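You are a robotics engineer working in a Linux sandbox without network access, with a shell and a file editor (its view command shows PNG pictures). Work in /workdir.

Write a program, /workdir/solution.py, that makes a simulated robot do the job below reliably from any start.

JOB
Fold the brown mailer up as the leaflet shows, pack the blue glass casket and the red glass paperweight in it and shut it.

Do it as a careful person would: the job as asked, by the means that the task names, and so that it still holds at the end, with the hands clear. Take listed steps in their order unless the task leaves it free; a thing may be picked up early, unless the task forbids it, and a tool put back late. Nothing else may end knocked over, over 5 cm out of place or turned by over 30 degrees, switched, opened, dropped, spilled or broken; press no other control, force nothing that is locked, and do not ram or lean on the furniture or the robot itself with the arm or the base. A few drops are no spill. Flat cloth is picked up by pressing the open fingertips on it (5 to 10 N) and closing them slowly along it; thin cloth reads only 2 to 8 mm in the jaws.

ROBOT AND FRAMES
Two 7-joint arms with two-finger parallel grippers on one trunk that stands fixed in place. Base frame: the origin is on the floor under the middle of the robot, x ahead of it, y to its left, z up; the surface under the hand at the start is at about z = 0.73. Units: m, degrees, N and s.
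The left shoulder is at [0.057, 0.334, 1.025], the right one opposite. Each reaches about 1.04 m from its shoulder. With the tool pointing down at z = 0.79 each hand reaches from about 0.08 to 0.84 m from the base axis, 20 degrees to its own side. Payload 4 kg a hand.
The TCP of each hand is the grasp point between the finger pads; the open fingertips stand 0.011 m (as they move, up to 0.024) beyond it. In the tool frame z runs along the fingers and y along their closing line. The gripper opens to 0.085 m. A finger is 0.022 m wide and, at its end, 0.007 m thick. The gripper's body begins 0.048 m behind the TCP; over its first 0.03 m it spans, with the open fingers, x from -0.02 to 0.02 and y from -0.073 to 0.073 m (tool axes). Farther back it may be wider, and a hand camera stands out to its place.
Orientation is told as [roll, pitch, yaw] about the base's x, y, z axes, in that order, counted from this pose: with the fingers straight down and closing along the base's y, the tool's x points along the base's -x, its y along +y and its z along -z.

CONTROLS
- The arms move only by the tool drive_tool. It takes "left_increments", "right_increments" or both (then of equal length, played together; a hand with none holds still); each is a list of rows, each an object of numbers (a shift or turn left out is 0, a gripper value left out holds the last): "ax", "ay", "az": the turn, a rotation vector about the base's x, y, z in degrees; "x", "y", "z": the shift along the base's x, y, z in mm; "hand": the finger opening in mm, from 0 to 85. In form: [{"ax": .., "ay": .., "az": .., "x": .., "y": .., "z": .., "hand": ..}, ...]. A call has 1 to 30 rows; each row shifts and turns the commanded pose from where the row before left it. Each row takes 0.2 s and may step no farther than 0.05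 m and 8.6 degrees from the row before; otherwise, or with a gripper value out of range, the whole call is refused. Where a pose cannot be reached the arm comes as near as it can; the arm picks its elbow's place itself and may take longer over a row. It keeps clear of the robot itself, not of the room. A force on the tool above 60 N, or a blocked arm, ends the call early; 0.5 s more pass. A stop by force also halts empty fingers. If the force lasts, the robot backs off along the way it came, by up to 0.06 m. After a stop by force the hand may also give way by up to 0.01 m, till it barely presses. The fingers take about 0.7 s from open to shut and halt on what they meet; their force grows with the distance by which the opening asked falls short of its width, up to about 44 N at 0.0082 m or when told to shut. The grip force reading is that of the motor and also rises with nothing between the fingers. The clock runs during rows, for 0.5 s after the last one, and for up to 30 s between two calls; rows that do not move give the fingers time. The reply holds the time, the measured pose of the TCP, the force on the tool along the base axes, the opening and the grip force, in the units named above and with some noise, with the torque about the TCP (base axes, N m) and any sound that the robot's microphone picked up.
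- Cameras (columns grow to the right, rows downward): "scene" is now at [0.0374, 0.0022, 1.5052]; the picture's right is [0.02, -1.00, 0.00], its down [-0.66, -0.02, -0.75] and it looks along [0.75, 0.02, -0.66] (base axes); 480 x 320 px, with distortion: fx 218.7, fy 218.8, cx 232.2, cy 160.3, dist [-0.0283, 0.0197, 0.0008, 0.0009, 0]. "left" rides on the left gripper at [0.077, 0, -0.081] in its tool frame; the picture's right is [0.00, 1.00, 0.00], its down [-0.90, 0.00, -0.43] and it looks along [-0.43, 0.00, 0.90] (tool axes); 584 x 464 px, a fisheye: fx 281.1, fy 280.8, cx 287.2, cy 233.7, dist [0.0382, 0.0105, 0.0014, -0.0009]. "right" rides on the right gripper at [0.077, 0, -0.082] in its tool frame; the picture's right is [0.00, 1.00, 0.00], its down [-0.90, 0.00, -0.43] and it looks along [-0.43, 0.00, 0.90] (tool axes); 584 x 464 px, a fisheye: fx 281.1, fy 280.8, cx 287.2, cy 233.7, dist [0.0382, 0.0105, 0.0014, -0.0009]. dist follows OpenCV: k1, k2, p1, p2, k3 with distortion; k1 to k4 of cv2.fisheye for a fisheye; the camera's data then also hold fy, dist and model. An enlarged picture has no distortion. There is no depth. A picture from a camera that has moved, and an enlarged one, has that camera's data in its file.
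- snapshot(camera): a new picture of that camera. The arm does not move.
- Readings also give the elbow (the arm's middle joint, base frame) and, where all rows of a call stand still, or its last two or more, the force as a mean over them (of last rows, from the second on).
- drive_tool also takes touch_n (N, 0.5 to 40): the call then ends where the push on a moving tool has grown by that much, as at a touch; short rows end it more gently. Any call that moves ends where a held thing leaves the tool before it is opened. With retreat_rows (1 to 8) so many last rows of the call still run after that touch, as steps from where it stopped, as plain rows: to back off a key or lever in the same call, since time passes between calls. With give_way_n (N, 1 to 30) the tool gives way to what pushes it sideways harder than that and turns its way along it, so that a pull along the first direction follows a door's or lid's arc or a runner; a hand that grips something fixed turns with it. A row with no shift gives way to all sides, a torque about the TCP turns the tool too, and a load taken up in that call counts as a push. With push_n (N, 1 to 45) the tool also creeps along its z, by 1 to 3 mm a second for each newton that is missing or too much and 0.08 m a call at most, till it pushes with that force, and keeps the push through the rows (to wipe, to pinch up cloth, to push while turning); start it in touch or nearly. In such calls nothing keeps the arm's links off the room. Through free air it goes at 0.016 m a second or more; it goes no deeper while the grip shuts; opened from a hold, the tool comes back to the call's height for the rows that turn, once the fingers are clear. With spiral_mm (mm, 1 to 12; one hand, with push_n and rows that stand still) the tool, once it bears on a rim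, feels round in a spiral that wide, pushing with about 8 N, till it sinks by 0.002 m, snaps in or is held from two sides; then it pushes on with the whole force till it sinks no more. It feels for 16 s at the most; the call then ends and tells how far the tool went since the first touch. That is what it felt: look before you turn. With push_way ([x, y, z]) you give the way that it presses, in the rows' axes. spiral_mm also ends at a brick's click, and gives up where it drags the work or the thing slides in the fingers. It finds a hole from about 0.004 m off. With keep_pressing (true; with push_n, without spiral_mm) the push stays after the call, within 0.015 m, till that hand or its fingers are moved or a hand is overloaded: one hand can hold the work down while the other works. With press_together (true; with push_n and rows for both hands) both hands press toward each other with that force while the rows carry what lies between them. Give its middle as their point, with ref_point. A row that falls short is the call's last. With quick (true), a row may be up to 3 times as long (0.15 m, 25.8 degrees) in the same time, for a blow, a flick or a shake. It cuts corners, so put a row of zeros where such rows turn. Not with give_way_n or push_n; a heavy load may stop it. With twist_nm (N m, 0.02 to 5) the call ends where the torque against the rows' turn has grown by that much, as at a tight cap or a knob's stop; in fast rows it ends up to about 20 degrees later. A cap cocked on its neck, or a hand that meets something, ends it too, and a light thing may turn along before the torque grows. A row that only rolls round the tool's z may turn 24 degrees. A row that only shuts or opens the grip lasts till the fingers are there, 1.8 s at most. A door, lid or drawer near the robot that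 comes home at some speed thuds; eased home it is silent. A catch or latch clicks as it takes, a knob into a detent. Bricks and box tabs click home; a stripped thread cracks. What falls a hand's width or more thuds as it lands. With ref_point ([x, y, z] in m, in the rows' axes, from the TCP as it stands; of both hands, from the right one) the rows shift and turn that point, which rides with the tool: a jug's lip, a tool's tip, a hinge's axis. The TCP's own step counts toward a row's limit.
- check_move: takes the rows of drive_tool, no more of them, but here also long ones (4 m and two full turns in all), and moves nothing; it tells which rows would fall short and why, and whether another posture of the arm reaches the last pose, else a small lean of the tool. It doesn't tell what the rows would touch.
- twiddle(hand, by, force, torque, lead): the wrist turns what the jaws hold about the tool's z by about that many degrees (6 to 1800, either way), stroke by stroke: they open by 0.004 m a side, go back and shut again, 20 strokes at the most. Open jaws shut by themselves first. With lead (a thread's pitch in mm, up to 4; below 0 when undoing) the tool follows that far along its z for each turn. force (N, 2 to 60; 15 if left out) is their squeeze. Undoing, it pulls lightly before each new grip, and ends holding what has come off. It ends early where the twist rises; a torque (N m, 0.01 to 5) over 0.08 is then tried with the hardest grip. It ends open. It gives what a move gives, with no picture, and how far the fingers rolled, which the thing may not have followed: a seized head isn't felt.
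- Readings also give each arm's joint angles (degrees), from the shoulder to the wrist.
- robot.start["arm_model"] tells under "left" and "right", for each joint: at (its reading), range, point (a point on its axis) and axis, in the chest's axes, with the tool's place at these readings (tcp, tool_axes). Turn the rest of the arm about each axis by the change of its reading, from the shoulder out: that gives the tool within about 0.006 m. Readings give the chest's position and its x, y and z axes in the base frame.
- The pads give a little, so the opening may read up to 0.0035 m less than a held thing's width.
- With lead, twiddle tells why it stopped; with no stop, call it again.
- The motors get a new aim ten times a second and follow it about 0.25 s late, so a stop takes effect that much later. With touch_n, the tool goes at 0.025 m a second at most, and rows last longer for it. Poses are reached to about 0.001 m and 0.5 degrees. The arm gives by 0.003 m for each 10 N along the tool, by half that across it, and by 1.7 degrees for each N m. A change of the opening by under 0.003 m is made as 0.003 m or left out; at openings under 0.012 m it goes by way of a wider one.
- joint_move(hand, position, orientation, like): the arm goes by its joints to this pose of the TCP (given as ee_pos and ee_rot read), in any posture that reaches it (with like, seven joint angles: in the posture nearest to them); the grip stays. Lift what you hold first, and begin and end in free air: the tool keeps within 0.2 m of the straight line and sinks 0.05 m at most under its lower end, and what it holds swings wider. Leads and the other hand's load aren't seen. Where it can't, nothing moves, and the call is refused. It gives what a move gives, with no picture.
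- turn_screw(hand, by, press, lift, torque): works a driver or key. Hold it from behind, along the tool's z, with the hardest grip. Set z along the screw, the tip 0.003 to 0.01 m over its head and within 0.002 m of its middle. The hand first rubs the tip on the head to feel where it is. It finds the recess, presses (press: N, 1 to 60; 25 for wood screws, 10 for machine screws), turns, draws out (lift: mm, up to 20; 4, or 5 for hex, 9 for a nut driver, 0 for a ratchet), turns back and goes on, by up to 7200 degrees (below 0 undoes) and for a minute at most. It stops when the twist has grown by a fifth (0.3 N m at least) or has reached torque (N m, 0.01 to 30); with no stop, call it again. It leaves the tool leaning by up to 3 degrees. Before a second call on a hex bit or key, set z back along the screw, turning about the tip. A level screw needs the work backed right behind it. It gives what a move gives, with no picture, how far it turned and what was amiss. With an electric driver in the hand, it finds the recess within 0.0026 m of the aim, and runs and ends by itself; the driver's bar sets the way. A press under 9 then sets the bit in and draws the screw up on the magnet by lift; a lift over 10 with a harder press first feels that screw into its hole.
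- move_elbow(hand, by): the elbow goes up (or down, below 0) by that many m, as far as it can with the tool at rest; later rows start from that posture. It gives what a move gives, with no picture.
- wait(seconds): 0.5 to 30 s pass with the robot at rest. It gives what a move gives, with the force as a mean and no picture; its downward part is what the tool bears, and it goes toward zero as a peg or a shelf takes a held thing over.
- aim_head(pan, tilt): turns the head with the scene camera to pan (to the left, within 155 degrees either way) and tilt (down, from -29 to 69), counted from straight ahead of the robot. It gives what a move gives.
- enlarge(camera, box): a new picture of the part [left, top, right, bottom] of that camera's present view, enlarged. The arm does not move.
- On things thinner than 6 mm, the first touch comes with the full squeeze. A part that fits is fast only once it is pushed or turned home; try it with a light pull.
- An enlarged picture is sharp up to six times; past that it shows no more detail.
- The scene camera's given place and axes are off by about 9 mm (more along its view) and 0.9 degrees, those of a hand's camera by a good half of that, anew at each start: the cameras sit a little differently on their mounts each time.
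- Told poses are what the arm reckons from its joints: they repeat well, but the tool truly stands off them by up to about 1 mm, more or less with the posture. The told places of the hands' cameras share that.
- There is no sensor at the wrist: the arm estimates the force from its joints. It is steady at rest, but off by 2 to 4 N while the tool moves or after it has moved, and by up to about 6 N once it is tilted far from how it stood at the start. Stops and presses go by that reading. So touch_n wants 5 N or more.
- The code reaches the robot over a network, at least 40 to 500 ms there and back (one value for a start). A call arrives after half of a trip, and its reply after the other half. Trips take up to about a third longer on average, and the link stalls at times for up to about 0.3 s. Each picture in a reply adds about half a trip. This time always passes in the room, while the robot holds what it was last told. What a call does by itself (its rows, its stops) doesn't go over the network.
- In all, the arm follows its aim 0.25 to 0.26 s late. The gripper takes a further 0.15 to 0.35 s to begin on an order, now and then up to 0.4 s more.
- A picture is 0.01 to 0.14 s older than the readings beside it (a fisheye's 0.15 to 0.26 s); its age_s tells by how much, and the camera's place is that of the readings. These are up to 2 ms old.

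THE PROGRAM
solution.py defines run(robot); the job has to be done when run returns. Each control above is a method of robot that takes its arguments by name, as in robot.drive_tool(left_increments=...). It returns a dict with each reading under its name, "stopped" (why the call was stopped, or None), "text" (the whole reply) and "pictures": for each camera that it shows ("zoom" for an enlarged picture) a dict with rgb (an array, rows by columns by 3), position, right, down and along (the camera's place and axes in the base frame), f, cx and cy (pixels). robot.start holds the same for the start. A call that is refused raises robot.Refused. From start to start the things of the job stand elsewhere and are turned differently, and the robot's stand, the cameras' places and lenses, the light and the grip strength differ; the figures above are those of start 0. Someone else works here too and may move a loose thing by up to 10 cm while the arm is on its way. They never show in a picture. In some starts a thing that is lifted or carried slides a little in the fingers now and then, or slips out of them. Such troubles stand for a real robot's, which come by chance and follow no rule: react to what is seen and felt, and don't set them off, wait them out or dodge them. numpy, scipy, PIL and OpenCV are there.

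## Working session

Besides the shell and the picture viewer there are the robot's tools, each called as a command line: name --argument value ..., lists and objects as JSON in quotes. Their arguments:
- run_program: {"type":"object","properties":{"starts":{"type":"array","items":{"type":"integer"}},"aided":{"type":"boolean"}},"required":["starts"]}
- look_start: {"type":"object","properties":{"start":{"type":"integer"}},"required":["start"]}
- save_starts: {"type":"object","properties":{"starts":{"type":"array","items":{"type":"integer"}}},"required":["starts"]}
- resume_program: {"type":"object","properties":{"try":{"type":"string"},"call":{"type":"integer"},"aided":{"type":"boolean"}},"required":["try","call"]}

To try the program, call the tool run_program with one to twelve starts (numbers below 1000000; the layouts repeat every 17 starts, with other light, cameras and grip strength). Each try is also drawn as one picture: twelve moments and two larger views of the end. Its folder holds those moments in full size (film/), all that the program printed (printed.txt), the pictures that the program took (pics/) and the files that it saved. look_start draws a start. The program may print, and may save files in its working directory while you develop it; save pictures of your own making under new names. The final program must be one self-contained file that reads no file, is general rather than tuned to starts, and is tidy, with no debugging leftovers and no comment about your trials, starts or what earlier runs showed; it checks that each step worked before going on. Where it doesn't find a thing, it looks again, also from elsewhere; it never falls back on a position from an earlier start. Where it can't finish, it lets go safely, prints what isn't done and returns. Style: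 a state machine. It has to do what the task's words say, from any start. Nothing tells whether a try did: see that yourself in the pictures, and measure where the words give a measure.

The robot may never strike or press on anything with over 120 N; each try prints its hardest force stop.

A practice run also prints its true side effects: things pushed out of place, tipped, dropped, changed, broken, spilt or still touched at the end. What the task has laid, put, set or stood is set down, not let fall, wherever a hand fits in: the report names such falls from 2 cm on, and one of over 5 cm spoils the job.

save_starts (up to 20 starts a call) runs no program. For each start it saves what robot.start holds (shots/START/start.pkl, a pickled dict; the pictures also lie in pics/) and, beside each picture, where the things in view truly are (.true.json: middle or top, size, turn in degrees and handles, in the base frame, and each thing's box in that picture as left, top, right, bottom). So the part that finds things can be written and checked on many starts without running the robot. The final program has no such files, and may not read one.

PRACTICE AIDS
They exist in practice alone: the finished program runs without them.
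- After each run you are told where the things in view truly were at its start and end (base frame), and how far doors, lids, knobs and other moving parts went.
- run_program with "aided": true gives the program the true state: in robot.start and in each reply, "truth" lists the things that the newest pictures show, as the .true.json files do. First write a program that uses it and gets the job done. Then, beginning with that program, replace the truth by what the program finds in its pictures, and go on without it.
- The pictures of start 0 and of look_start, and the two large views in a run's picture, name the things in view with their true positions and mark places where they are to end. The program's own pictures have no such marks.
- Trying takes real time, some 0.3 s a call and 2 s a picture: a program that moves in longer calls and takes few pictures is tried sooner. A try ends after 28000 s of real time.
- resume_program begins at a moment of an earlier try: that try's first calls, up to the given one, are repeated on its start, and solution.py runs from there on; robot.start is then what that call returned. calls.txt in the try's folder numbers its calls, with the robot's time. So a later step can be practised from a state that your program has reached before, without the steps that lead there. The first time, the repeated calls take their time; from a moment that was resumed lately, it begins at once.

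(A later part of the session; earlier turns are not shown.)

```bash
cd /workdir; cat src/f_job.py
```

```text
# ---------------------------------------------------------------- the job

class Job:
    """The steps of the job, each with the check that follows it."""

    def __init__(self, robot):
        self.rig = Rig(robot)
        self.eyes = Eyes(self.rig)
        self.layout = None
        self.holder = None
        self.taken_from = None
        self.ridge_gave = False
        self.repeats = 0

    # -- moves that several steps share

    def hold(self, side, at, axes, brace, opening=0, height=130, via=(0, 0), force=26):
        """Pin a panel to the table with one hand, leaning a little against the push that is to come."""
        rig = self.rig
        spot = Pose(np.r_[at, corner_drop(axes)], axes, opening)
        if self.holder is None:
            self.approach(side, spot.moved(*via, height))
            rig.move(side, [spot.moved(*via, height), spot.moved(*np.multiply(via, .3), 70), spot.moved(0, 0, 30),
                            spot.moved(0, 0, 6)], 45)
            self.holder = side
        require(any(rig.bear_down(side, force - less, brace) for less in (0, 5, 9)), "the holding arm is blocked")
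        require(rig.pose(side).tip[2] < spot.tip[2] + 9, "the holding hand did not come down on the panel")

    def unhold(self, shift=0):
        rig, side, self.holder = self.rig, self.holder, None
        rig.stop_pressing(side)
        rig.move(side, [rig.pose(side).backed(100).moved(0, shift, 0)], 45)
        self.step_aside(side)

    def step_aside(self, side):
        axes = mirrored(side, leaning(0, 10, [1, 0, 0]))
        self.rig.fly(side, Pose(np.array([side * 240, -50, 160.0]), axes, self.rig.asked[side]))

    def approach(self, side, pose, *loose):
        """Go to a pose near the mailer and look once more from there, also at the named folds."""
        rig = self.rig
        for _ in range(3):
            rig.fly(side, pose)
            before = rig.frame.place
            self.eyes.settle(self.eyes.views(side), loose)
            rig.sync(side)
            if distance(rig.frame.place, before) < 22:
                return
            require(self.holder is None, "the mailer is not under the holding hand")
        raise Setback("the mailer keeps moving")

    def view_from_left_hand(self):
        """A picture straight down into the mailer; the hand then leaves the head's view free."""
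        rig = self.rig
        above = Pose(np.array([-20, -70, 215.0]), leaning(-90, 10, [0, 1, 0]), rig.asked[LEFT])
        rig.rise(LEFT, 215)
        rig.fly(LEFT, above)
        view = self.eyes.hand_view(LEFT)
        rig.fly(LEFT, above.moved(-280, 0, 0))
        return view

    def inspect(self, spans, *views):
        return self.eyes.measure([*views, self.view_from_left_hand(), self.eyes.close_up()], spans)

    def pry(self, side, flap, bite=9):
        """Get under a flap's edge in two rounds and lift it to 45 degrees."""
        rig, length, bite = self.rig, flap.length, bite + 2 * self.repeats
        self.approach(side, flap.nose(length + 10, 130, 10))
        rig.move(side, [flap.nose(length + 10, 20, 10), flap.nose(length + 10, -2, 10)], 40)
        rig.move(side, [flap.nose(length - 3, -2, 10)]
                 + [flap.at(angle, bite, 0, 10) for angle in (0, 2, 5, 9, 14, 20, 27, 35)], 8)
        rig.move(side, [flap.nose(length + 8, length * .55, 10), flap.nose(length + 8, 0)], 15)
        rig.move(side, [flap.nose(length - 2, 0)]
                 + [flap.at(angle, bite - 3, 10) for angle in (9, 14, 20, 27, 35, 45)], 8)

    def grab_wall(self, side):
        pose = wall_pinch(side, 36)
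        self.approach(side, pose.backed(110))
        self.rig.move(side, [pose.backed(40), pose] + [pose.opened(0)] * 5, 25)
        require(4 < self.rig.width(side) < 14, "the side wall is not between the fingers")

    def release_wall(self, side):
        pose = wall_pinch(side, 36)
        self.rig.move(side, [pose] * 4 + [pose.backed(60), pose.backed(90).moved(side * 50, 0, 0)], 35)
        self.step_aside(side)

    def withdraw(self):
        """Set down what is carried, let go of the card and take both hands away, the holding one last."""
        rig = self.rig

        def let_go(side):
            if side == self.holder:
                self.holder = None
                rig.stop_pressing(side)
            elif side == RIGHT and self.taken_from is not None:
                self.put_back()
            elif rig.width(side) > rig.asked[side] + 2:
                rig.move(side, [rig.pose(side).opened(min(85, rig.width(side) + 22))] * 4)

        def back_off(side):
            if rig.pose(side).tip[2] < 190:
                rig.move(side, [rig.pose(side).backed(80)], 25)

        def go_home(side):
            rig.rise(side)
            rig.home(side)

        for side in sorted(HAND, key=lambda side: side == self.holder):
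            for action in (let_go, back_off, go_home):
                try:
                    rig.sync(side)
                    action(side)
                except Setback as setback:
                    print(f"while withdrawing: {setback}")

    # -- finding the blank and laying it square

    def survey(self):
        for side in HAND:
            self.rig.home(side)
        self.layout = None
        self.eyes.find_mailer()
        self.eyes.calibrate()
        self.layout = Layout(self.eyes.wide, self.rig.frame)

    def check_survey(self):
        require(self.layout is not None, "the flat mailer has not been measured")

    def lay_square(self):
        """Push the blank toward a good place with a fingertip in each of two opposite notches of its outline."""
        rig, start = self.rig, self.rig.frame.place
        if self.layout.suits(start, 15):
            return
        way = [place for place in self.layout.way(start) if distance(place, start) < 180]

        def stroke(corner):
            """How many places of the way the hands can serve from these notches, and how nearly abreast."""
            slants = [abs(wrap(np.degrees(np.arctan2(*(about_z(yaw) @ [148 * corner[0], 69 * corner[1], 0])[:2]))))
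                      for _, _, yaw in way]
            count = int(np.argmax(np.r_[slants, 180] > 68))
            return count, -max(slants[:count], default=0)

        corner = np.array(max(((u, v) for u in (-1, 1) for v in (-1, 1)), key=stroke))
        count = stroke(corner)[0]
        middle = way[count // 2]

        def cage(side, place, height, gap=7):
            outward = np.degrees(np.arctan2(*(middle[:2] - SHOULDER[side][:2])[::-1]))
            tip, axes = corner_cage(place, -side * corner, side, 90 * round((outward - middle[2]) / 90), gap)
            return Pose(rig.frame.from_world(tip + UP * height), rig.frame.axes.T @ axes)

        rig.fly_both({side: cage(side, start, 130) for side in HAND})
        self.eyes.track(LEFT, RIGHT)
        if distance(rig.frame.place, start) < 25:
            shift = rig.frame.place - start
            way = [place + shift * (1 - i / len(way)) for i, place in enumerate(way[:count])]
            rig.sync(*HAND)
            rig.move_both({side: [cage(side, way[0], z) for z in (40, 12)] for side in HAND}, 40)
            rig.sync(*HAND)
            rig.move_both({side: [cage(side, way[0], 0)] * 3 for side in HAND}, 6)
            rig.move_both({side: [cage(side, place, 0, 2.5) for place in way + way[-1:]] for side in HAND}, 10)
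            rig.move_both({side: [cage(side, way[-1], z) for z in (2, 10, 30, 200)] for side in HAND}, 45)
            rig.frame = Frame(*way[-1])
        for side in HAND:
            rig.home(side)

    def check_square(self):
        self.eyes.track()
        require(self.layout.suits(self.rig.frame.place, max(15, 5 * self.repeats - 10)),
                "the blank does not yet lie square")

    def measure_blank(self):
        """Correct the cameras once more if the blank now lies far from where that was done."""
        if distance(self.rig.frame.place, self.eyes.calibrated_at) > 50:
            self.eyes.calibrate()

    def check_measured(self):
        self.eyes.track()
        require(self.layout.suits(self.rig.frame.place, 50), "the blank has been moved", "lay the blank square")
        require(self.eyes.calibrated_at.any(), "the cameras are not corrected")

    # -- front and back walls

    def lift_wing(self):
        """Stand the lid's left wing up a little, as a handle for raising the back wall."""
        rig, flap = self.rig, Flap((-77, 190), (-1, 0), 58, 1)
        self.hold(RIGHT, (25, 188), leaning(-40, 28, [.6, .8, 0]), (4, 0), force=21)
        self.pry(LEFT, flap)
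        rig.move(LEFT, [flap.at(55, 5, 10), flap.at(62, 4, 11)], 8)
        rig.wait(4)
        rig.move(LEFT, [flap.at(50, 2, 10), flap.at(35, -4, 5), flap.nose(70, 70), flap.nose(150, 130)], 20)
        self.eyes.angles["wingL"] = 34
        self.unhold()

    def check_wing_up(self):
        wing = self.inspect({"wingL": (0, 60)})["wingL"]
        require(self.layout.suits(self.rig.frame.place, 50), "the blank has been moved", "lay the blank square")
        require(wing > 23, "the lid's wing stayed down")

    def raise_back(self):
        rig, angles = self.rig, self.eyes.angles
        back, wing = angles.get("back", 0), angles["wingL"]

        def swing(angle):
            return wing_pinch(angle, np.interp(angle, [25, 95], [wing, wing - 10]), 33, 0)

        self.hold(RIGHT, (5, -15), leaning(-45, 27, [-.5, -1, 0]), (0, -2), height=90)
        self.approach(LEFT, wing_pinch(back, 35, 110, 34).moved(0, 0, 30))
        rig.move(LEFT, [wing_pinch(back, wing, out, opening) for out, opening in ((75, 34), (50, 34), (35, 22))], 15)
        rig.move(LEFT, [swing(back)] * 5)
        require(rig.width(LEFT) > 1, "the lid's wing is not between the fingers")
        rig.move(LEFT, [swing(angle) for angle in np.linspace(back, 96, 20)], 15)
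        rig.wait(3)
        rig.move(LEFT, [swing(angle) for angle in (85, 75, 65, 54)] + [swing(54).opened(34)] * 4
                 + [swing(52).opened(34).backed(57)])
        self.eyes.angles.update(back=45, wingL=wing - 4)
        self.step_aside(LEFT)
        self.unhold()

    def check_back_up(self):
        angles = self.inspect({"back": (0, 80), "wingL": (0, 60)})
        require(angles["back"] > 38, "the back wall stayed down", None if angles["wingL"] > 20 else "lift a wing")

    def raise_front(self):
        rig, flap = self.rig, Flap((32, -56.5), (0, -1), 68, 1)
        self.hold(LEFT, (30, 18), mirrored(LEFT, leaning(10, 25, [*cos_sin(10), 0])), (0, 5), via=(-10, -25))
        self.pry(RIGHT, flap, 13)
        rig.move(RIGHT, [flap.at(55, 5, 10), flap.at(65, 5, 11), flap.at(77, 5, 13), flap.at(90, 0, 16)], 8)
        rig.wait(2)
        rig.move(RIGHT, [flap.at(75, 0, 16), flap.at(55, 0, 14), flap.nose(55, 100),
                         flap.nose(55, 130).moved(170, 0, 0)], 25)
        rig.home(RIGHT)
        self.eyes.angles["front"] = 46
        self.unhold(-35)

    def check_front_up(self):
        require(self.inspect({"front": (0, 80)}, self.eyes.hand_view(LEFT))["front"] > 38, "the front wall stayed down")

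    def hold_right_flap(self, brace):
        self.hold(RIGHT, (165, 0), leaning(0, 25, [1, 0, 0]), brace, opening=66, height=110)

    def set_back(self):
        """Bend the back wall far over, so that it springs back to upright."""
        rig, start = self.rig, behind_back_wall(36)
        self.hold_right_flap((0, -2))
        self.approach(LEFT, start.swung(20).moved(-120, -10, 50))
        rig.move(LEFT, [start.swung(14).moved(-110, 0, 25), start.swung(4).moved(-60, 0, 0), start,
                        behind_back_wall(50)], 25)
        rig.move(LEFT, [behind_back_wall(angle) for angle in np.linspace(55, 160 + 4 * self.repeats, 22)], 15)
        rig.wait(6)
        rig.move(LEFT, [behind_back_wall(angle) for angle in (135, 120, 105, 90, 75)])
        rig.move(LEFT, [behind_back_wall(75).swung(10).moved(-110, 5, 30)], 40)
        self.eyes.angles.update({"back": 87, "back earL": -13, "back earR": -13})

    def check_back_set(self):
        angles = self.eyes.measure(self.eyes.views(LEFT), {"back": (40, 110), "wingL": (0, 50)})
        require(angles["back"] > 81, "the back wall does not stand")

    def flatten_wing(self):
        rig = self.rig
        self.hold_right_flap((0, -2))
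        self.approach(LEFT, wing_pinch(87, 32, 100, 44), "back", "wingL")
        back, wing = self.eyes.angles["back"], self.eyes.angles["wingL"]
        rig.move(LEFT, [wing_pinch(back, wing, out, 44) for out in (60, 35)] + [wing_pinch(back, wing, 35, 0)] * 5, 15)
        rig.move(LEFT, [wing_pinch(back, angle, 35, 0) for angle in np.linspace(wing, -10 - 4 * self.repeats, 5)], 8)
        rig.wait(4)
        flat = wing_pinch(back, 0, 35, 34)
        rig.move(LEFT, [flat.opened(0)] + [flat] * 4 + [flat.backed(55)])
        self.eyes.angles["wingL"] = 2
        self.step_aside(LEFT)

    def check_wing_flat(self):
        require(self.inspect({"wingL": (-20, 50)})["wingL"] < 14, "the lid's wing is still bent")

    def set_front(self):
        rig, flap = self.rig, Flap((30, -56.5), (0, -1), 68, -1)

        def over(angle):
            return flap.at(angle, 0, 16, np.interp(angle, [90, 140], [0, -16]))

        self.hold_right_flap((0, 2))
        self.approach(LEFT, flap.nose(70, 130).moved(-100, 0, 0))
        rig.move(LEFT, [flap.nose(70, 110), flap.nose(66, 30)], 40)
        rig.move(LEFT, [over(angle) for angle in (66, 78, 90, 96, 108, 120, 135, 147, 158 + 4 * self.repeats)], 10)
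        rig.wait(6)
        rig.move(LEFT, [over(angle) for angle in (135, 120, 105, 90, 75)] + [flap.nose(35, 90)], 12)
        self.eyes.angles.update({"front": 87, "front earL": -13, "front earR": -13})
        self.unhold()

    def check_front_set(self):
        require(self.inspect({"front": (40, 110)})["front"] > 81, "the front wall does not stand")

    # -- ears and side walls

    def hold_inside(self, side, brace):
        self.hold(side, (0, -4), mirrored(side, leaning(-2, 25, [*cos_sin(-15), 0])), brace, via=(side * 10, -8))

    def fold_ears(self, side):
        rig = self.rig
        self.hold_inside(-side, (-side * 2, 0))
        for end in (BACK, FRONT):
            start = behind_ear(side, end, -22).moved(0, end * 16, 0)
            outside = start.swung(-side * 16 if end == BACK else 0)
            self.approach(side, outside.moved(side * 55, 0, 70))
            rig.move(side, [outside.moved(side * 45, 0, 15), start, behind_ear(side, end, -15)], 30)
            rig.move(side, [behind_ear(side, end, angle) for angle in range(0, 151, 15)], 10)
            rig.wait(4)
            clear = behind_ear(side, end, 90).moved(side * 18, 0, 0)
            rig.move(side, [behind_ear(side, end, angle) for angle in (135, 120, 105, 90)]
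                     + [clear, clear.moved(side * 75, 0, 20)], 25)
            self.eyes.angles.update({ear(side, end): 85, WALL[end]: 80})
        self.step_aside(side)
        self.unhold()

    def check_ears(self, side):
        ears = [ear(side, end) for end in WALL]
< truncated lines 318-376 >
... 75)], 15)
        self.eyes.angles.update(side_folds(side, 52, 53, 24))
        rig.clicks = 0

    def check_crease(self, side):
        require(self.side_bends(side)[1] > 58 or self.ridge_gave, "the side wall's top is not creased")

    def roll_in(self, side):
        """Take the side between the open fingers and close them, which rolls the inner wall down inside."""
        rig = self.rig
        self.hold_inside(-side, (-side * 4, 0))
        bent = 34 if self.repeats else 0  # a side that has sprung open stays bent farther
        path = [astride_side(side, outer, top, inner + share * bent, 45, 30, 64).moved(side * gap, 0, 0)
                for outer, top, inner, share, gap in ((50, 38, 15, 1, 8), (60, 48, 22, .9, 4), (70, 52, 25, .65, 4),
                                                      (80, 56, 28, .4, 4), (90, 60, 30, .2, 0))]
        self.approach(side, path[0].moved(side * 25, 0, 20))
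        rig.move(side, path, 10)
        stages = [(70, 35, 43, 25), (78, 42, 42, 20), (85, 50, 42, 15), (90, 58, 42, 10), (90, 68, 42, 6),
                  (85, 80, 38, 3), (80, 92, 33, 1)]
        for group in (stages[:3], stages[3:5], stages[5:]):
            rig.move(side, [astride_side(side, 90, *stage) for stage in group for _ in range(3)], 6)
        pinch = astride_side(side, 90, 90, 90, 28, 0).moved(side * .5, 0, 0).opened(7)
        for _ in range(3):
            grip = self.drop_tabs(side, pinch)
            if rig.clicks >= 2:
                break
            pinch = pinch.opened(np.clip(pinch.opening + (grip - 18) / 3.5, 1, 8))
            rig.move(side, [pinch.opened(14)], 10)
        free = pinch.moved(0, 0, -12).opened(26)
        rig.move(side, [free] * 4 + [free.backed(70)])
        self.eyes.angles.update(side_folds(side, 90, 92, 88))
        self.seat_tabs(side)
        rig.move(side, [rig.pose(side).moved(side * 90, 10, 90)], 40)
        rig.home(side)
        self.unhold()

    def drop_tabs(self, side, pinch):
        """Pinch the rolled wall so that its tabs stand over the slots, push them in and ease off. Gives the grip.

        Too light a grip slides down the card; too hard a one keeps the inner wall from sliding along the outer.
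        """
        rig = self.rig
        for lift in (0, 4, 8, 11):
            rig.move(side, [pinch.moved(0, 0, lift)] * 5, 6)
            if rig.width(side) < 9.9:
                break
        for depth in (14, 20, 28):
            rig.move(side, [pinch.moved(0, 0, -depth)] * 3, 4)
            if rig.clicks >= 2 or rig.force(side)[2] > 32:
                break
        grip, eased = float(rig.read(side, "gripper_force")), pinch.moved(0, 0, -4 - depth / 2)
        rig.move(side, [eased] + [eased.opened(14)] * 4)
        return grip

    def seat_tabs(self, side):
        """Press on the rolled wall's top until its tabs click into the base."""
        rig = self.rig
        ridge = Pose(np.array([side * 83, 4, 72.0]), about_u(22) @ about_v(-side * 5) @ tool_axes(DOWN, [0, 1, 0]))
        rig.move(side, [ridge.moved(0, 0, 30)] * 4)
        for force in (24, 32):
            rig.move(side, [ridge.moved(0, 0, 12)], 15)
            rig.sync(side)
            rig.move(side, [ridge.moved(0, 0, -.6 * force)] * 2, 3, touch_n=force)
            rig.move(side, [ridge.moved(0, 0, 30)], 10)
            rig.sync(side)
            if rig.clicks >= 2:
                break

    def check_side_home(self, side):
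        outer = "outer" + SUFFIX[side]
        if self.inspect({outer: (42, 90)})[outer] < 82:
            self.eyes.angles.update(side_folds(side, self.eyes.angles[outer], 58, 60))
            raise Setback("the side wall sprang open")
        require(self.rig.clicks >= 2, "the inner wall's tabs did not click home")
        self.eyes.angles.update({**side_folds(side, 90, 92, 88), **{ear(side, end): 90 for end in WALL}})

    # -- packing

    def draw_near(self):
        """Slide the box to where both arms reach it well."""
        rig = self.rig
        self.eyes.angles.update(ERECTED)
        self.grab_wall(RIGHT)
        rig.frame = Frame(*self.layout.packing_place())
        rig.move(RIGHT, [wall_pinch(RIGHT, 0)], 12, turn=3)
        self.release_wall(RIGHT)

    def check_near(self):
        self.inspect({})
        require(distance(self.rig.frame.place, self.layout.packing_place()) < 25, "the box did not slide along")

    def pick_up(self, thing):
        """Take the thing across its width. Gives how far the hand leans about the fingers' closing line."""
        rig = self.rig
        top, yaw = self.eyes.locate_thing(thing)
        tip = top - UP * (thing.height - 10)

        def grip(yaw):
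            needed = reaching(RIGHT, tip + UP * 60) @ about_z(yaw)[:, 1]
            lean = float(np.clip(np.degrees(np.arcsin(needed)), 8, 25))
            axes = about_z(yaw) @ about_u(lean) @ tool_axes(DOWN, [0, -1, 0])
            tcp = tip - axes[:, 2] * tip_length(thing.width)
            joints = rig.arms[RIGHT].solve(HOME_JOINTS[RIGHT], tcp + UP * 60, axes)
            short = np.linalg.norm(rig.arms[RIGHT].forward(joints)[0] - tcp - UP * 60)
            return abs(wrap(joints[6])) + 20 * short, lean, rig.pose_of(tcp, axes, thing.width)

        _, lean, pose = min(grip(yaw), grip(yaw + 180), key=lambda choice: choice[0])
        ready = pose.opened(thing.width + 16 if self.repeats % 3 == 2 else 85)
        rig.fly(RIGHT, ready.moved(0, 0, 60))
        score, seen, _ = fit_thing(self.eyes.hand_view(RIGHT), thing, top)
        require(score > .08 and np.linalg.norm(seen - top) < 9, f"the {thing.name} has moved")
        rig.sync(RIGHT)
        rig.move(RIGHT, [ready.moved(0, 0, 35)], 25)
        blocked = rig.move(RIGHT, [ready.moved(0, 0, 2)], 10, touch_n=10)
        require(not blocked, f"the fingers do not pass beside the {thing.name}")
        rig.move(RIGHT, [pose.opened(thing.width + 6)] * 3 + [pose.opened(thing.width - 12)] * 4)
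        require(abs(rig.width(RIGHT) - thing.width) < 6, f"the {thing.name} is not between the fingers")
        self.taken_from = thing, pose.opened(thing.width - 12)
        return lean

    def still_holding(self):
        return abs(self.rig.width(RIGHT) - self.taken_from[0].width) < 6

    def set_down(self, pose):
        """Lower the carried thing until it stands, and open the fingers just clear of it."""
        rig, thing = self.rig, self.taken_from[0]
        rig.move(RIGHT, [pose.moved(0, 0, 20), pose.moved(0, 0, -3)], 8, carrying=True, touch_n=9)
        rig.sync(RIGHT)
        require(rig.pose(RIGHT).tip[2] < pose.tip[2] + 18, f"the {thing.name} does not go down")
        self.taken_from = None
        free = rig.pose(RIGHT).opened(thing.width + 6)
        rig.move(RIGHT, [free] * 5)
        rig.move(RIGHT, [free.backed(30), free.backed(100)], 25)

    def put_back(self):
        rig, pose = self.rig, self.taken_from[1]
        if self.still_holding():
            rig.rise(RIGHT, 130)
            rig.fly(RIGHT, pose.moved(0, 0, 100), carrying=True)
            self.set_down(pose)
        self.taken_from = None

    def pack(self, thing):
        """Carry the thing low to the box and set it down inside, tilted so that the hand clears the side wall."""
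        rig, side = self.rig, np.sign(thing.berth)
        lean = self.pick_up(thing)
        held, tipped = self.taken_from[1], about_v(-side * thing.tilt)
        half = side * thing.width / 2
        goal = Pose(np.array([thing.berth - half, 4, 3.5]) + tipped @ [half, 0, 10],
                    tipped @ about_u(lean) @ tool_axes(DOWN, [0, -1, 0]), held.opening)

        rig.move(RIGHT, [held.moved(0, 0, 45)], 15, carrying=True)
        rig.fly(RIGHT, goal.swung(-25)._replace(tip=np.array([185, -40, 70.0])), carrying=True)
        self.eyes.track(RIGHT)
        rig.sync(RIGHT)
        over = goal.moved(-side * 8, -4, 88)
        rig.move(RIGHT, [over._replace(tip=np.array([u, -30, 108.0])) for u in (160, 70)] + [over], 30, carrying=True)
        require(self.still_holding(), f"the {thing.name} slipped out")
        self.set_down(goal)
        rig.move(RIGHT, [rig.pose(RIGHT)._replace(tip=np.array([230, -70, 150.0]))], 35)

    def check_packed(self, thing):
        view = self.view_from_left_hand()
        self.eyes.settle([view, self.eyes.close_up()])
        frame = self.rig.frame
        berth = np.array([thing.berth, 4, CARD_THICKNESS + thing.height])
        score, top, yaw = fit_thing(view, thing, frame.to_world(berth))
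        off, askew = frame.from_world(top) - berth, abs(wrap(2 * (yaw - frame.place[2]))) / 2
        require(score > .05 and abs(off[:2]).max() < 16 and askew < 20, f"the {thing.name} is not in its place")

    # -- the lid

    def fold_tuck(self):
        rig = self.rig
        rig.rise(RIGHT, 150)
        rig.fly(RIGHT, Pose(np.array([280, 0, 260.0]), leaning(0, 30, [0, 1, 0])))
        self.grab_wall(LEFT)
        start = self.eyes.angles.get("tuck", 0)
        self.approach(RIGHT, tuck_pinch(start, 40).backed(110))
        rig.move(RIGHT, [tuck_pinch(start, 40).backed(40), tuck_pinch(start, 40)] + [tuck_pinch(start, 0)] * 5, 25)
        rig.move(RIGHT, [tuck_pinch(angle, 0) for angle in np.linspace(start, 98, 20)])
        rig.wait(3)
        rig.move(RIGHT, [tuck_pinch(angle, 0) for angle in (88, 78, 68, 60)] + [tuck_pinch(60, 34)] * 4
                 + [tuck_pinch(60, 34).backed(70)])
        self.eyes.angles["tuck"] = 55
        self.release_wall(LEFT)

    def check_tuck(self):
        require(self.eyes.measure(self.eyes.views(RIGHT), {"tuck": (0, 90)})["tuck"] > 40, "the tuck is not folded")

    def fold_wing(self, side):
        rig, start = self.rig, behind_wing(side, -5).moved(0, 10, 0)
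        self.grab_wall(-side)
        self.approach(side, start.swung(-side * 16).moved(side * 70, 0, 20))
        rig.move(side, [start], 30)
        rig.move(side, [behind_wing(side, angle) for angle in np.linspace(0, 156 + 4 * self.repeats, 17)], 10)
        rig.wait(4)
        clear = behind_wing(side, 90).moved(side * 18, 0, 0)
        rig.move(side, [behind_wing(side, angle) for angle in (135, 120, 105, 90)]
                 + [clear, clear.moved(side * 75, 0, 20)], 25)
        self.eyes.angles["wing" + SUFFIX[side]] = 90
        self.release_wall(-side)
        self.step_aside(side)

    def check_wing_in(self, side):
        wing = "wing" + SUFFIX[side]
        require(self.inspect({wing: (0, 104)})[wing] > 80, "the lid's wing still stands out")

    def shut_lid(self):
        """Hold the tuck in with one finger and lead the lid down with the other."""
        rig, lid = self.rig, self.eyes.angles.get("lid", 0)
        fresh = lid < 12
        if fresh:
            self.grab_wall(RIGHT)
        start = astride_lid(lid, self.eyes.angles["tuck"] - 4, 70).moved(0, 8, 0)
        rig.rise(LEFT, 280)
        self.approach(LEFT, start.moved(0, 0, 50))
        rig.move(LEFT, [start, astride_lid(lid, 72, 66), astride_lid(lid, 85, 62),
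                        astride_lid(min(lid, 44), 100, 52), astride_lid(min(lid, 42), 108)], 8)
        if fresh:
            rig.move(LEFT, [astride_lid(angle, 108) for angle in (4, 8, 12)], 5)
            self.release_wall(RIGHT)
        rig.move(LEFT, [astride_lid(angle, 112) for angle in range(20, 41, 5) if angle > lid], 5)
        for tuck in (116, 121, 126):
            rig.move(LEFT, [astride_lid(45, tuck)] * 4, 5)
            blocked = rig.move(LEFT, [astride_lid(angle, tuck) for angle in (50, 55, 60, 64, 67)], 5, touch_n=12)
            if not blocked:
                break
        require(not blocked, "the tuck does not pass inside the front wall")
        rig.move(LEFT, [astride_lid(70, 113), astride_lid(73, 111)], 5)
        rig.move(LEFT, [on_lid(73, 8, 48)] * 3 + [on_lid(73)] * 3, 5)
        rig.move(LEFT, [on_lid(angle) for angle in (76, 80, 85, 90, 93, 96)], 5)
        rig.wait(5)
        rig.move(LEFT, [on_lid(90).moved(0, 0, 60)], 8)
        self.eyes.angles.update(lid=90, tuck=90)

    def check_shut(self):
        if self.inspect({"lid": (2, 94)})["lid"] < 85:
            self.inspect({"tuck": (40, 100), "lid": (2, 94)})
            raise Setback("the lid did not stay shut")


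# ---------------------------------------------------------------- the state machine

State = namedtuple("State", "step check subject tries", defaults=[(), 4])
STATES = {
    "find the mailer": State(Job.survey, Job.check_survey),
    "lay the blank square": State(Job.lay_square, Job.check_square, tries=12),
    "measure the blank": State(Job.measure_blank, Job.check_measured),
    "lift a wing": State(Job.lift_wing, Job.check_wing_up),
    "raise the back wall": State(Job.raise_back, Job.check_back_up),
    "raise the front wall": State(Job.raise_front, Job.check_front_up),
    "set the back wall": State(Job.set_back, Job.check_back_set),
    "flatten the wing": State(Job.flatten_wing, Job.check_wing_flat),
    "set the front wall": State(Job.set_front, Job.check_front_set),
    "fold the left ears": State(Job.fold_ears, Job.check_ears, (LEFT,)),
    "fold the right ears": State(Job.fold_ears, Job.check_ears, (RIGHT,)),
    "square the walls": State(Job.square_walls, Job.check_walls),
    "lift the right side": State(Job.lift_side, Job.check_side_up, (RIGHT,)),
    "crease the right side": State(Job.crease_top, Job.check_crease, (RIGHT,)),
    "roll the right side in": State(Job.roll_in, Job.check_side_home, (RIGHT,)),
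    "lift the left side": State(Job.lift_side, Job.check_side_up, (LEFT,)),
    "crease the left side": State(Job.crease_top, Job.check_crease, (LEFT,)),
    "roll the left side in": State(Job.roll_in, Job.check_side_home, (LEFT,)),
    "draw the box near": State(Job.draw_near, Job.check_near),
    "pack the casket": State(Job.pack, Job.check_packed, (CASKET,), 7),
    "pack the paperweight": State(Job.pack, Job.check_packed, (PAPERWEIGHT,), 7),
    "fold the tuck": State(Job.fold_tuck, Job.check_tuck),
    "fold the right wing": State(Job.fold_wing, Job.check_wing_in, (RIGHT,)),
    "fold the left wing": State(Job.fold_wing, Job.check_wing_in, (LEFT,)),
    "shut the lid": State(Job.shut_lid, Job.check_shut),
}


def attempt(job, name, action):
    """Do a state's step or its check. Gives the setback, if there was one, once the hands are withdrawn."""
    try:
        action(job, *STATES[name].subject)
    except Setback as setback:
        print(f"{name}: {setback}")
        job.withdraw()
        return setback
    return None


def run(robot):
    job, names, entered = Job(robot), list(STATES), Counter()
    following = dict(zip(names, names[1:]))
    name = names[0]
    while name and entered[name] < STATES[name].tries:
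        job.repeats = entered[name]
        entered[name] += 1
        attempt(job, name, STATES[name].step)
        setback = attempt(job, name, STATES[name].check)
        name = (setback.back_to or name) if setback else following.get(name)
    job.withdraw()
    print("Not done: " + ", ".join(names[names.index(name):]) if name else "The mailer is folded, packed and shut.")
```

```bash
cd /workdir; sed -n 310,382p src/f_job.py
```

```text
            rig.move(side, [behind_ear(side, end, angle) for angle in (135, 120, 105, 90)]
                     + [clear, clear.moved(side * 75, 0, 20)], 25)
            self.eyes.angles.update({ear(side, end): 85, WALL[end]: 80})
        self.step_aside(side)
        self.unhold()

    def check_ears(self, side):
        ears = [ear(side, end) for end in WALL]
        angles = self.inspect({**dict.fromkeys(ears, (-19, 85)), "front": (64, 96), "back": (64, 96)})
        require(min(angles[name] for name in ears) > 78 - 9 * self.repeats, "an ear still stands out")

    def square_walls(self):
        """Push the front and back walls upright again, as folding the ears drags them outward."""
        rig = self.rig
        self.hold_inside(LEFT, (0, 0))
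        for end in (FRONT, BACK):
            start = behind_wall(end, 66)
            self.approach(RIGHT, start.moved(90, 0, 30))
            rig.move(RIGHT, [start.moved(50, 0, 0), start], 30)
            rig.move(RIGHT, [behind_wall(end, angle) for angle in (80, 88, 94, 94 + 3 * self.repeats)], 5)
            rig.wait(2)
            rig.move(RIGHT, [behind_wall(end, 80), start, start.moved(50, 0, 0), start.moved(90, 0, 30)])
            self.eyes.angles[WALL[end]] = 87
            self.step_aside(RIGHT)
            rig.home(RIGHT)
        self.unhold()

    def check_walls(self):
        angles = self.inspect({"front": (64, 96), "back": (64, 96)})
        require(min(angles["front"], angles["back"]) > 82, "a wall leans outward")

    def side_bends(self, side):
        """Measure how far a side's outer wall is up and how far its inner wall is bent from that."""
        outer, top, inner = side_folds(side, 0, 0, 0)
        angles = self.eyes.measure(self.eyes.views(side), {outer: (0, 92), top: (-20, 120)})
        return angles[outer], angles[top] + angles.get(inner, 0)

    def lift_side(self, side):
        """Raise a side flap until its outer wall stands, starting the creases of the wall's top."""
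        rig = self.rig
        self.hold_inside(-side, (-side * 4, 0))
        self.pry(side, Flap((side * 160, 0), (side, 0), 69, 1))
        stages = [(5, 48, 12, 0), (15, 50, 14, 0), (27, 50, 16, 0), (40, 48, 18, 3), (52, 50, 18, 8),
                  (65, 52, 18, 12), (78, 55, 18, 16), (91, 58, 18, 20), (91, 68, 18, 20)]
        rig.move(side, [under_side(side, *stage) for stage in stages], 10)
        rig.wait(3)
        back = [under_side(side, *stage) for stage in stages[:4:-1] + [(45, 35, 18, 12)]]
        rig.move(side, back + [back[-1].moved(side * 40, 0, 30)])
        self.eyes.angles.update(side_folds(side, 49, 11, 23))

    def check_side_up(self, side):
        require(self.side_bends(side)[0] > 38, "the side wall stayed down")

    def crease_top(self, side):
        """Break the crease between the outer wall and its top, which the inner wall cannot lever over."""
        rig, self.ridge_gave = self.rig, False
        self.hold_inside(-side, (-side * 4, 0))
        self.approach(side, on_ridge(side, 52, 10, 60, -30))
        rig.move(side, [on_ridge(side, *stage) for stage in ((52, 10, 60, -6), (70, 10, 58, 0), (90, 12, 55, 0))], 8)
        stiffness = 1 if side == RIGHT else 1.3
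        stages = (90, 30, 45, 7), (89.5, 50, 30, 11), (88.5, 75, 10, 14), (88, 95, -7, 18)
        rig.move(side, [on_ridge(side, outer, top, lean, (depth + 2 * self.repeats) / stiffness)
                        for outer, top, lean, depth in stages for _ in range(3)], 4, turn=4)
        rig.wait(4)
        pose = on_ridge(side, 88, 90, -4, 0)
        self.ridge_gave = rig.force(side)[2] > 12 and abs(rig.pose(side).tip[2] - pose.tip[2]) < 6
        rig.move(side, [pose, pose.moved(side * 8, 0, 25), pose.moved(side * 35, 0, 75)], 15)
        self.eyes.angles.update(side_folds(side, 52, 53, 24))
        rig.clicks = 0

    def check_crease(self, side):
        require(self.side_bends(side)[1] > 58 or self.ridge_gave, "the side wall's top is not creased")
```

```bash
cd /workdir; cat src/d_eyes.py
```

```text
# ---------------------------------------------------------------- looking

# berth: where along the box the thing is to lie; tilt: how far it is tipped as it is set down there
Thing = namedtuple("Thing", "name width length height berth tilt")
CASKET = Thing("blue glass casket", 54, 86, 24, -38, 15)
PAPERWEIGHT = Thing("red glass paperweight", 53, 60, 21, 35, 13)
BOARD_HEIGHT = 10.0


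def coloured(view, thing):
    """Where a picture shows the thing's glass."""
    if thing is CASKET:
        return view.lit & (view.blue - view.red > .35) & (view.blue > .05)
    return view.lit & (view.red > .85) & (view.blue > 0)


def spot_thing(view, thing):
    """Roughly where the thing's colour lies on the green table, or None."""
    plan = TableMap(view, 4, BOARD_HEIGHT + thing.height)
    mask = np.uint8(plan.of(coloured(view, thing) & view.top) > .3)
    count, labels, stats, _ = cv2.connectedComponentsWithStats(cv2.dilate(mask, np.ones((7, 7))))
    if count < 2:
        return None
    cells = (labels == 1 + stats[1:, cv2.CC_STAT_AREA].argmax()) & (mask > 0)
    return np.array([plan.x[cells].mean(), plan.y[cells].mean()]) if cells.sum() > 12 else None


def fit_thing(view, thing, near):
    """Find the thing's white rim and its glass in the level plane through a point, around that point.

    Gives the match's score, the middle of the thing's top and the heading across its width.
    """
    plan, size = TableMap(view, 1, near[2] - TABLE_Z, near[:2] - 120, (241, 241)), 56
    white = plan.of(view.light.min(2))
    glass = cv2.morphologyEx(plan.of(coloured(view, thing)), cv2.MORPH_CLOSE,
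                             cv2.getStructuringElement(cv2.MORPH_ELLIPSE, (35, 35)))
    x, y = np.mgrid[-size:size + 1, -size:size + 1]
    results = []
    for yaw in range(0, 180, 2):
        c, s = cos_sin(yaw)
        across, along = abs(x * c + y * s), abs(y * c - x * s)
        depth = np.minimum(thing.width / 2 - across, thing.length / 2 - along)
        inset = depth if thing is CASKET else np.minimum(depth, thing.width / 2 - across / 2 - along * .866)
        rim, inside, outside, core, ring = (np.float32(band / band.sum()) for band in (
            np.clip(1.9 - abs(depth - 2.6), 0, 1), abs(depth - 7) < 1.5, abs(depth + 1.5) < 1.5,
            inset > 5.5, abs(inset) < 3))
        contrast = cv2.matchTemplate(white, rim - (inside + outside) / 2, cv2.TM_CCORR)
        shape = cv2.matchTemplate(glass, core - ring, cv2.TM_CCORR)
        _, score, _, (column, row) = cv2.minMaxLoc(contrast * np.maximum(shape, 0) ** 2)
        results.append((score, plan.x[row + size, column + size], plan.y[row + size, column + size], yaw))
    score, x, y, yaw = max(results)
    return score, np.array([x, y, near[2]]), yaw


def meeting(eyes, points):
    """Where two sight lines come nearest to each other, and how far apart they pass there."""
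    ways = np.subtract(points, eyes)
    lengths = np.linalg.lstsq(np.c_[ways[0], -ways[1]], eyes[1] - eyes[0], rcond=None)[0]
    ends = eyes + ways * lengths[:, None]
    return ends.mean(0), np.linalg.norm(ends[0] - ends[1])


class Eyes:
    """The three cameras, and what they have shown of the mailer's place and folds."""

    def __init__(self, rig):
        self.rig = rig
        self.mounts = {camera: np.zeros(6) for camera in ("scene", *HAND.values())}
        self.casts, self.angles = {}, {}
        self.wide, self.calibrated_at = None, np.zeros(3)

    def snapshot(self, camera):
        return View(camera, self.rig.call("snapshot", camera=camera)["pictures"][camera], self.mounts, self.casts)

    def overview(self):
        self.wide = self.snapshot("scene")
        return self.wide

    def close_up(self, points=None):
        """An enlarged scene picture of some points, or of the mailer."""
        pixels = self.wide.project(rim_at(self.rig.frame, self.angles) if points is None else points)
        rows, columns = self.wide.card.shape
        half = np.array([1.5, 1]) * min(rows / 2 - 1, (np.ptp(pixels, axis=0) / [3, 2]).max() + 14)
        middle = np.clip((pixels.min(0) + pixels.max(0)) / 2, half, [columns, rows] - half)
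        reply = self.rig.call("enlarge", camera="scene", box=[int(x) for x in np.r_[middle - half, middle + half]])
        return View("scene", reply["pictures"]["zoom"], self.mounts, self.casts)

    def hand_view(self, side):
        self.rig.wait(.5)
        return self.snapshot(HAND[side])

    def view_from_above(self, side, point, spin=0, height=250, least=8):
        """Bring a hand's camera over a point in the base frame, turned by spin from facing away from the robot."""
        fingers = reaching(side, point, height + TIP_TO_WRIST, least)
        axes = tool_axes(fingers, about_z(spin) @ unit((point - SHOULDER[side]) * [1, 1, 0]))
        tcp = point - fingers * height - axes[:, 0] * 60
        self.rig.fly(side, self.rig.pose_of(tcp, axes, self.rig.asked[side]))
        return self.hand_view(side)

    def find_mailer(self):
        """Look round with the head for the flat blank."""
        self.angles = {}
        for pan, tilt in ((8, 52), (30, 52), (-15, 52), (8, 40)):
            self.rig.call("aim_head", pan=pan, tilt=tilt)
            self.casts = {}
            frame = find_blank(self.overview())
            if frame is not None:
                self.rig.frame = frame
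                return
        raise Setback("the flat mailer is not in view")

    def calibrate(self):
        """Use the flat blank's outline, seen from several sides, to correct the cameras' mounts."""
        rig, views, self.calibrated_at = self.rig, [], np.zeros(3)
        middle = rig.frame.to_world([0, 50, 0])
        for side in HAND:
            for x, y, spin, height in ((-20, -120, -75, 240), (50, 0, 0, 170), (-20, 120, 75, 240))[::side]:
                views.append(self.view_from_above(side, middle + [x, y, 0], spin, height))
            rig.home(side)
        views.append(self.overview())
        rig.frame = fit_mailer(views, find_blank(views[0]) or rig.frame, {}, calibrate=True).frame
        views.append(self.close_up())
        rig.frame = fit_mailer(views, rig.frame, {}, calibrate=True).frame
        matches = [view.edges(rig.frame, {}, 2) for view in views]
        if any(len(points) < 40 or wrong > .2 * len(points) for points, _, _, wrong in matches):
            self.mounts.update({camera: np.zeros(6) for camera in self.mounts})
            raise Setback("the pictures of the mailer do not agree")
        self.calibrated_at = rig.frame.place

    def search(self, views):
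        """Find the mailer again by its silhouette when it is no longer where it was."""
        def score(place):
            return sum(view.overlap(Frame(*place), self.angles) for view in views)

        def climb(place):
            for step in (24, 12, 6, 3):
                for _ in range(8):
                    nearby = [place] + [place + way * [step, step, step / 3] for way in np.r_[np.eye(3), -np.eye(3)]]
                    place = max(nearby, key=score)
                    if place is nearby[0]:
                        break
            return place

        grid = self.rig.frame.place + np.mgrid[-120:121:40, -120:121:40, 0:1].reshape(3, -1).T
        return Frame(*max((climb(max(grid + [0, 0, turn], key=score)) for turn in (0, -28, 28)), key=score))

    def settle(self, views, free=()):
        """Update the mailer's place, the named folds and the lean of a free-standing back wall from pictures."""
        if self.angles.get("back", 0) > 30 and self.angles.get("outerR", 0) < 88 and "back" not in free:
            free = (*free, "back")
        fit = fit_mailer(views, self.rig.frame, self.angles, free)
        if fit.points < 40 or fit.share < .8:
            views = views + [self.overview()]
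            again = fit_mailer(views, self.search(views), self.angles, free)
            fit = max(fit, again, key=lambda fit: fit.share * min(fit.points, 40))
        require(fit.points >= 20 and fit.share > .5, "the mailer is not where it is looked for")
        self.rig.frame, self.angles = fit.frame, fit.angles

    def views(self, *sides):
        return [self.hand_view(side) for side in sides] + [self.close_up()]

    def track(self, *sides):
        self.settle(self.views(*sides))

    def measure(self, views, spans):
        """Find folds anew, each within a span of angles, and give all folds."""
        def best(name, low, high):
            def score(angle):
                overlap = sum(view.overlap(self.rig.frame, {**self.angles, name: angle}) for view in views)
                return overlap - 2 * abs(angle - expected.get(name, 0))

            return max(range(low, high + 1, 4), key=score)

        expected = dict(self.angles)
        for _ in range(3):
            before = self.rig.frame.place
            for name in list(spans) * min(2, len(spans)):
                self.angles[name] = best(name, *spans[name])
            self.settle(views, tuple(spans))
            if np.linalg.norm(self.rig.frame.place - before) < 10:
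                break
        return self.angles

    def find_thing(self, thing):
        """Roughly where the thing's top is, from the head or, failing that, from the right hand."""
        spot = spot_thing(self.overview(), thing)
        if spot is None:
            self.rig.rise(RIGHT)
            self.rig.home(RIGHT)
            spot = spot_thing(self.overview(), thing)
        for point in ((560, -160, TABLE_Z), self.rig.frame.to_world([60, -60, 0]), (680, -300, TABLE_Z)):
            if spot is None:
                spot = spot_thing(self.view_from_above(RIGHT, np.array(point), height=300), thing)
        require(spot is not None, f"the {thing.name} is not in view")
        return np.r_[spot, TABLE_Z + BOARD_HEIGHT + thing.height]

    def locate_thing(self, thing):
        """The middle of the thing's top and its heading, where the sight lines of two close views meet."""
        top = self.find_thing(thing)
        self.rig.rise(RIGHT, 150)
        views = []
        for spin in (-25, 25):
            views.append(self.view_from_above(RIGHT, top + about_z(spin) @ [0, spin, 0], spin, 120))
            score, top, _ = fit_thing(views[-1], thing, top)
            require(score > .08, f"the {thing.name} is not where it was seen")
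        for _ in range(2):
            fits = [fit_thing(view, thing, top) for view in views]
            top, gap = meeting([view.eye() for view in views], [fit[1] for fit in fits])
        require(gap < 4 and -10 < top[2] - TABLE_Z - thing.height < 40, f"the {thing.name} has moved")
        return top, fits[-1][2]


class Layout:
    """The free part of the table around the flat blank, from the scene camera."""

    def __init__(self, view, frame):
        self.plan = plan = TableMap(view, 5)
        blank = cv2.dilate(np.uint8(plan.of(view.silhouette(frame, {})) > 0), np.ones((5, 5))) > 0
        bare = cv2.morphologyEx(np.uint8(plan.of(view.table) > .5), cv2.MORPH_OPEN, np.ones((5, 5))) > 0
        columns = bare.any(0) & (abs(plan.y[0] - frame.place[1]) < 400)
        self.edge = np.percentile(plan.x[bare.argmax(0)[columns], 0], 35)
        taken = np.uint8(~bare & ~blank & (plan.x > self.edge + 25))
        taken &= cv2.dilate(cv2.erode(taken, np.ones((7, 7))), np.ones((19, 19)))
        outside, inside = (cv2.distanceTransform(mask, cv2.DIST_L2, 5) for mask in (1 - taken, taken))
        self.room = (outside - inside) * plan.cell
        self.goal = self.best_place()

    def crowding(self, place, outline, margin):
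        """By how much the outline, laid at a place, comes nearer than margin to other things."""
        cells = (Frame(*place).to_world(outline)[:, :2] - self.plan.corner) / self.plan.cell
        rows, columns = np.clip(cells.round().astype(int), 0, np.array(self.room.shape) - 1).T
        return np.maximum(0, margin - self.room[rows, columns]).max()

    def unfitness(self, place):
        """Zero where the blank can be folded: square to the robot, within reach and with room for the hands."""
        x, y, yaw = place
        sides = np.array([(u * side, v, 0) for u in (245, 262) for v in range(-30, 31, 10) for side in HAND])
        reach = 2 * max(0, 450 + .2 * (y - 200) - x, 195 - y) + max(0, x - 510, x + .8 * (y - 200) - 525)
        return (3 * self.crowding(place, np.r_[RIM, sides], 12) + 3 * max(0, self.edge + 45 - x) + reach
                + 5 * max(0, abs(wrap(yaw + 87)) - 3))

    def best_place(self):
        def cost(place):
            nearby = [place + shift for shift in ((10, 10, 0), (-10, -10, 0), (10, -10, 0), (-10, 10, 0))]
            return sum(map(self.unfitness, nearby)) + .1 * np.linalg.norm(place[:2] - [480, 200])

        return min(np.mgrid[400:601:10, 150:351:10, -87:-86].reshape(3, -1).T, key=cost)

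    def suits(self, place, slack):
        return distance(place, self.goal) < slack / 2 or self.unfitness(place) < self.unfitness(self.goal) + slack

    def packing_place(self):
        """A place for the folded box, toward the middle of the robot as far as there is room."""
        x = max(475, self.edge + 65)
        place = np.array([x, 130, np.interp(x, [480, 530], [-83, -87])])
        while self.crowding(place, PANELS["base"].rim, 110) > 0 and place[1] < self.goal[1]:
            place[1] += 10
        return place

    def way(self, start):
        """Places from start to the goal, turning about the blank's middle and swerving round other things."""
        middle, goal, left = np.array([0, 60, 0]), self.goal, distance(start, self.goal)
        if left < 25:  # aim beyond the goal by the play of the fingertips in the notches
            goal = goal + (goal - start) * 11 / max(left, 11)
        a, b = (Frame(*place).to_world(middle)[:2] for place in (start, goal))
        turn = wrap(goal[2] - start[2])

        def path(swerve):
            places = []
            for t in np.linspace(0, 1, 21):
                yaw = start[2] + turn * t
                centre = a + (b - a) * t + swerve * min(1, 5 * t, 5 - 5 * t)
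                places.append(np.r_[centre - (about_z(yaw) @ middle)[:2], yaw])
            return places

        def cost(swerve):
            return .1 * np.linalg.norm(swerve) + sum(
                self.crowding(place, RIM[::2], 25) + max(0, self.edge + 110 - Frame(*place).to_world(middle)[0])
                for place in path(swerve))

        return path(min(np.mgrid[-60:61:20, -60:121:20].reshape(2, -1).T, key=cost))
```

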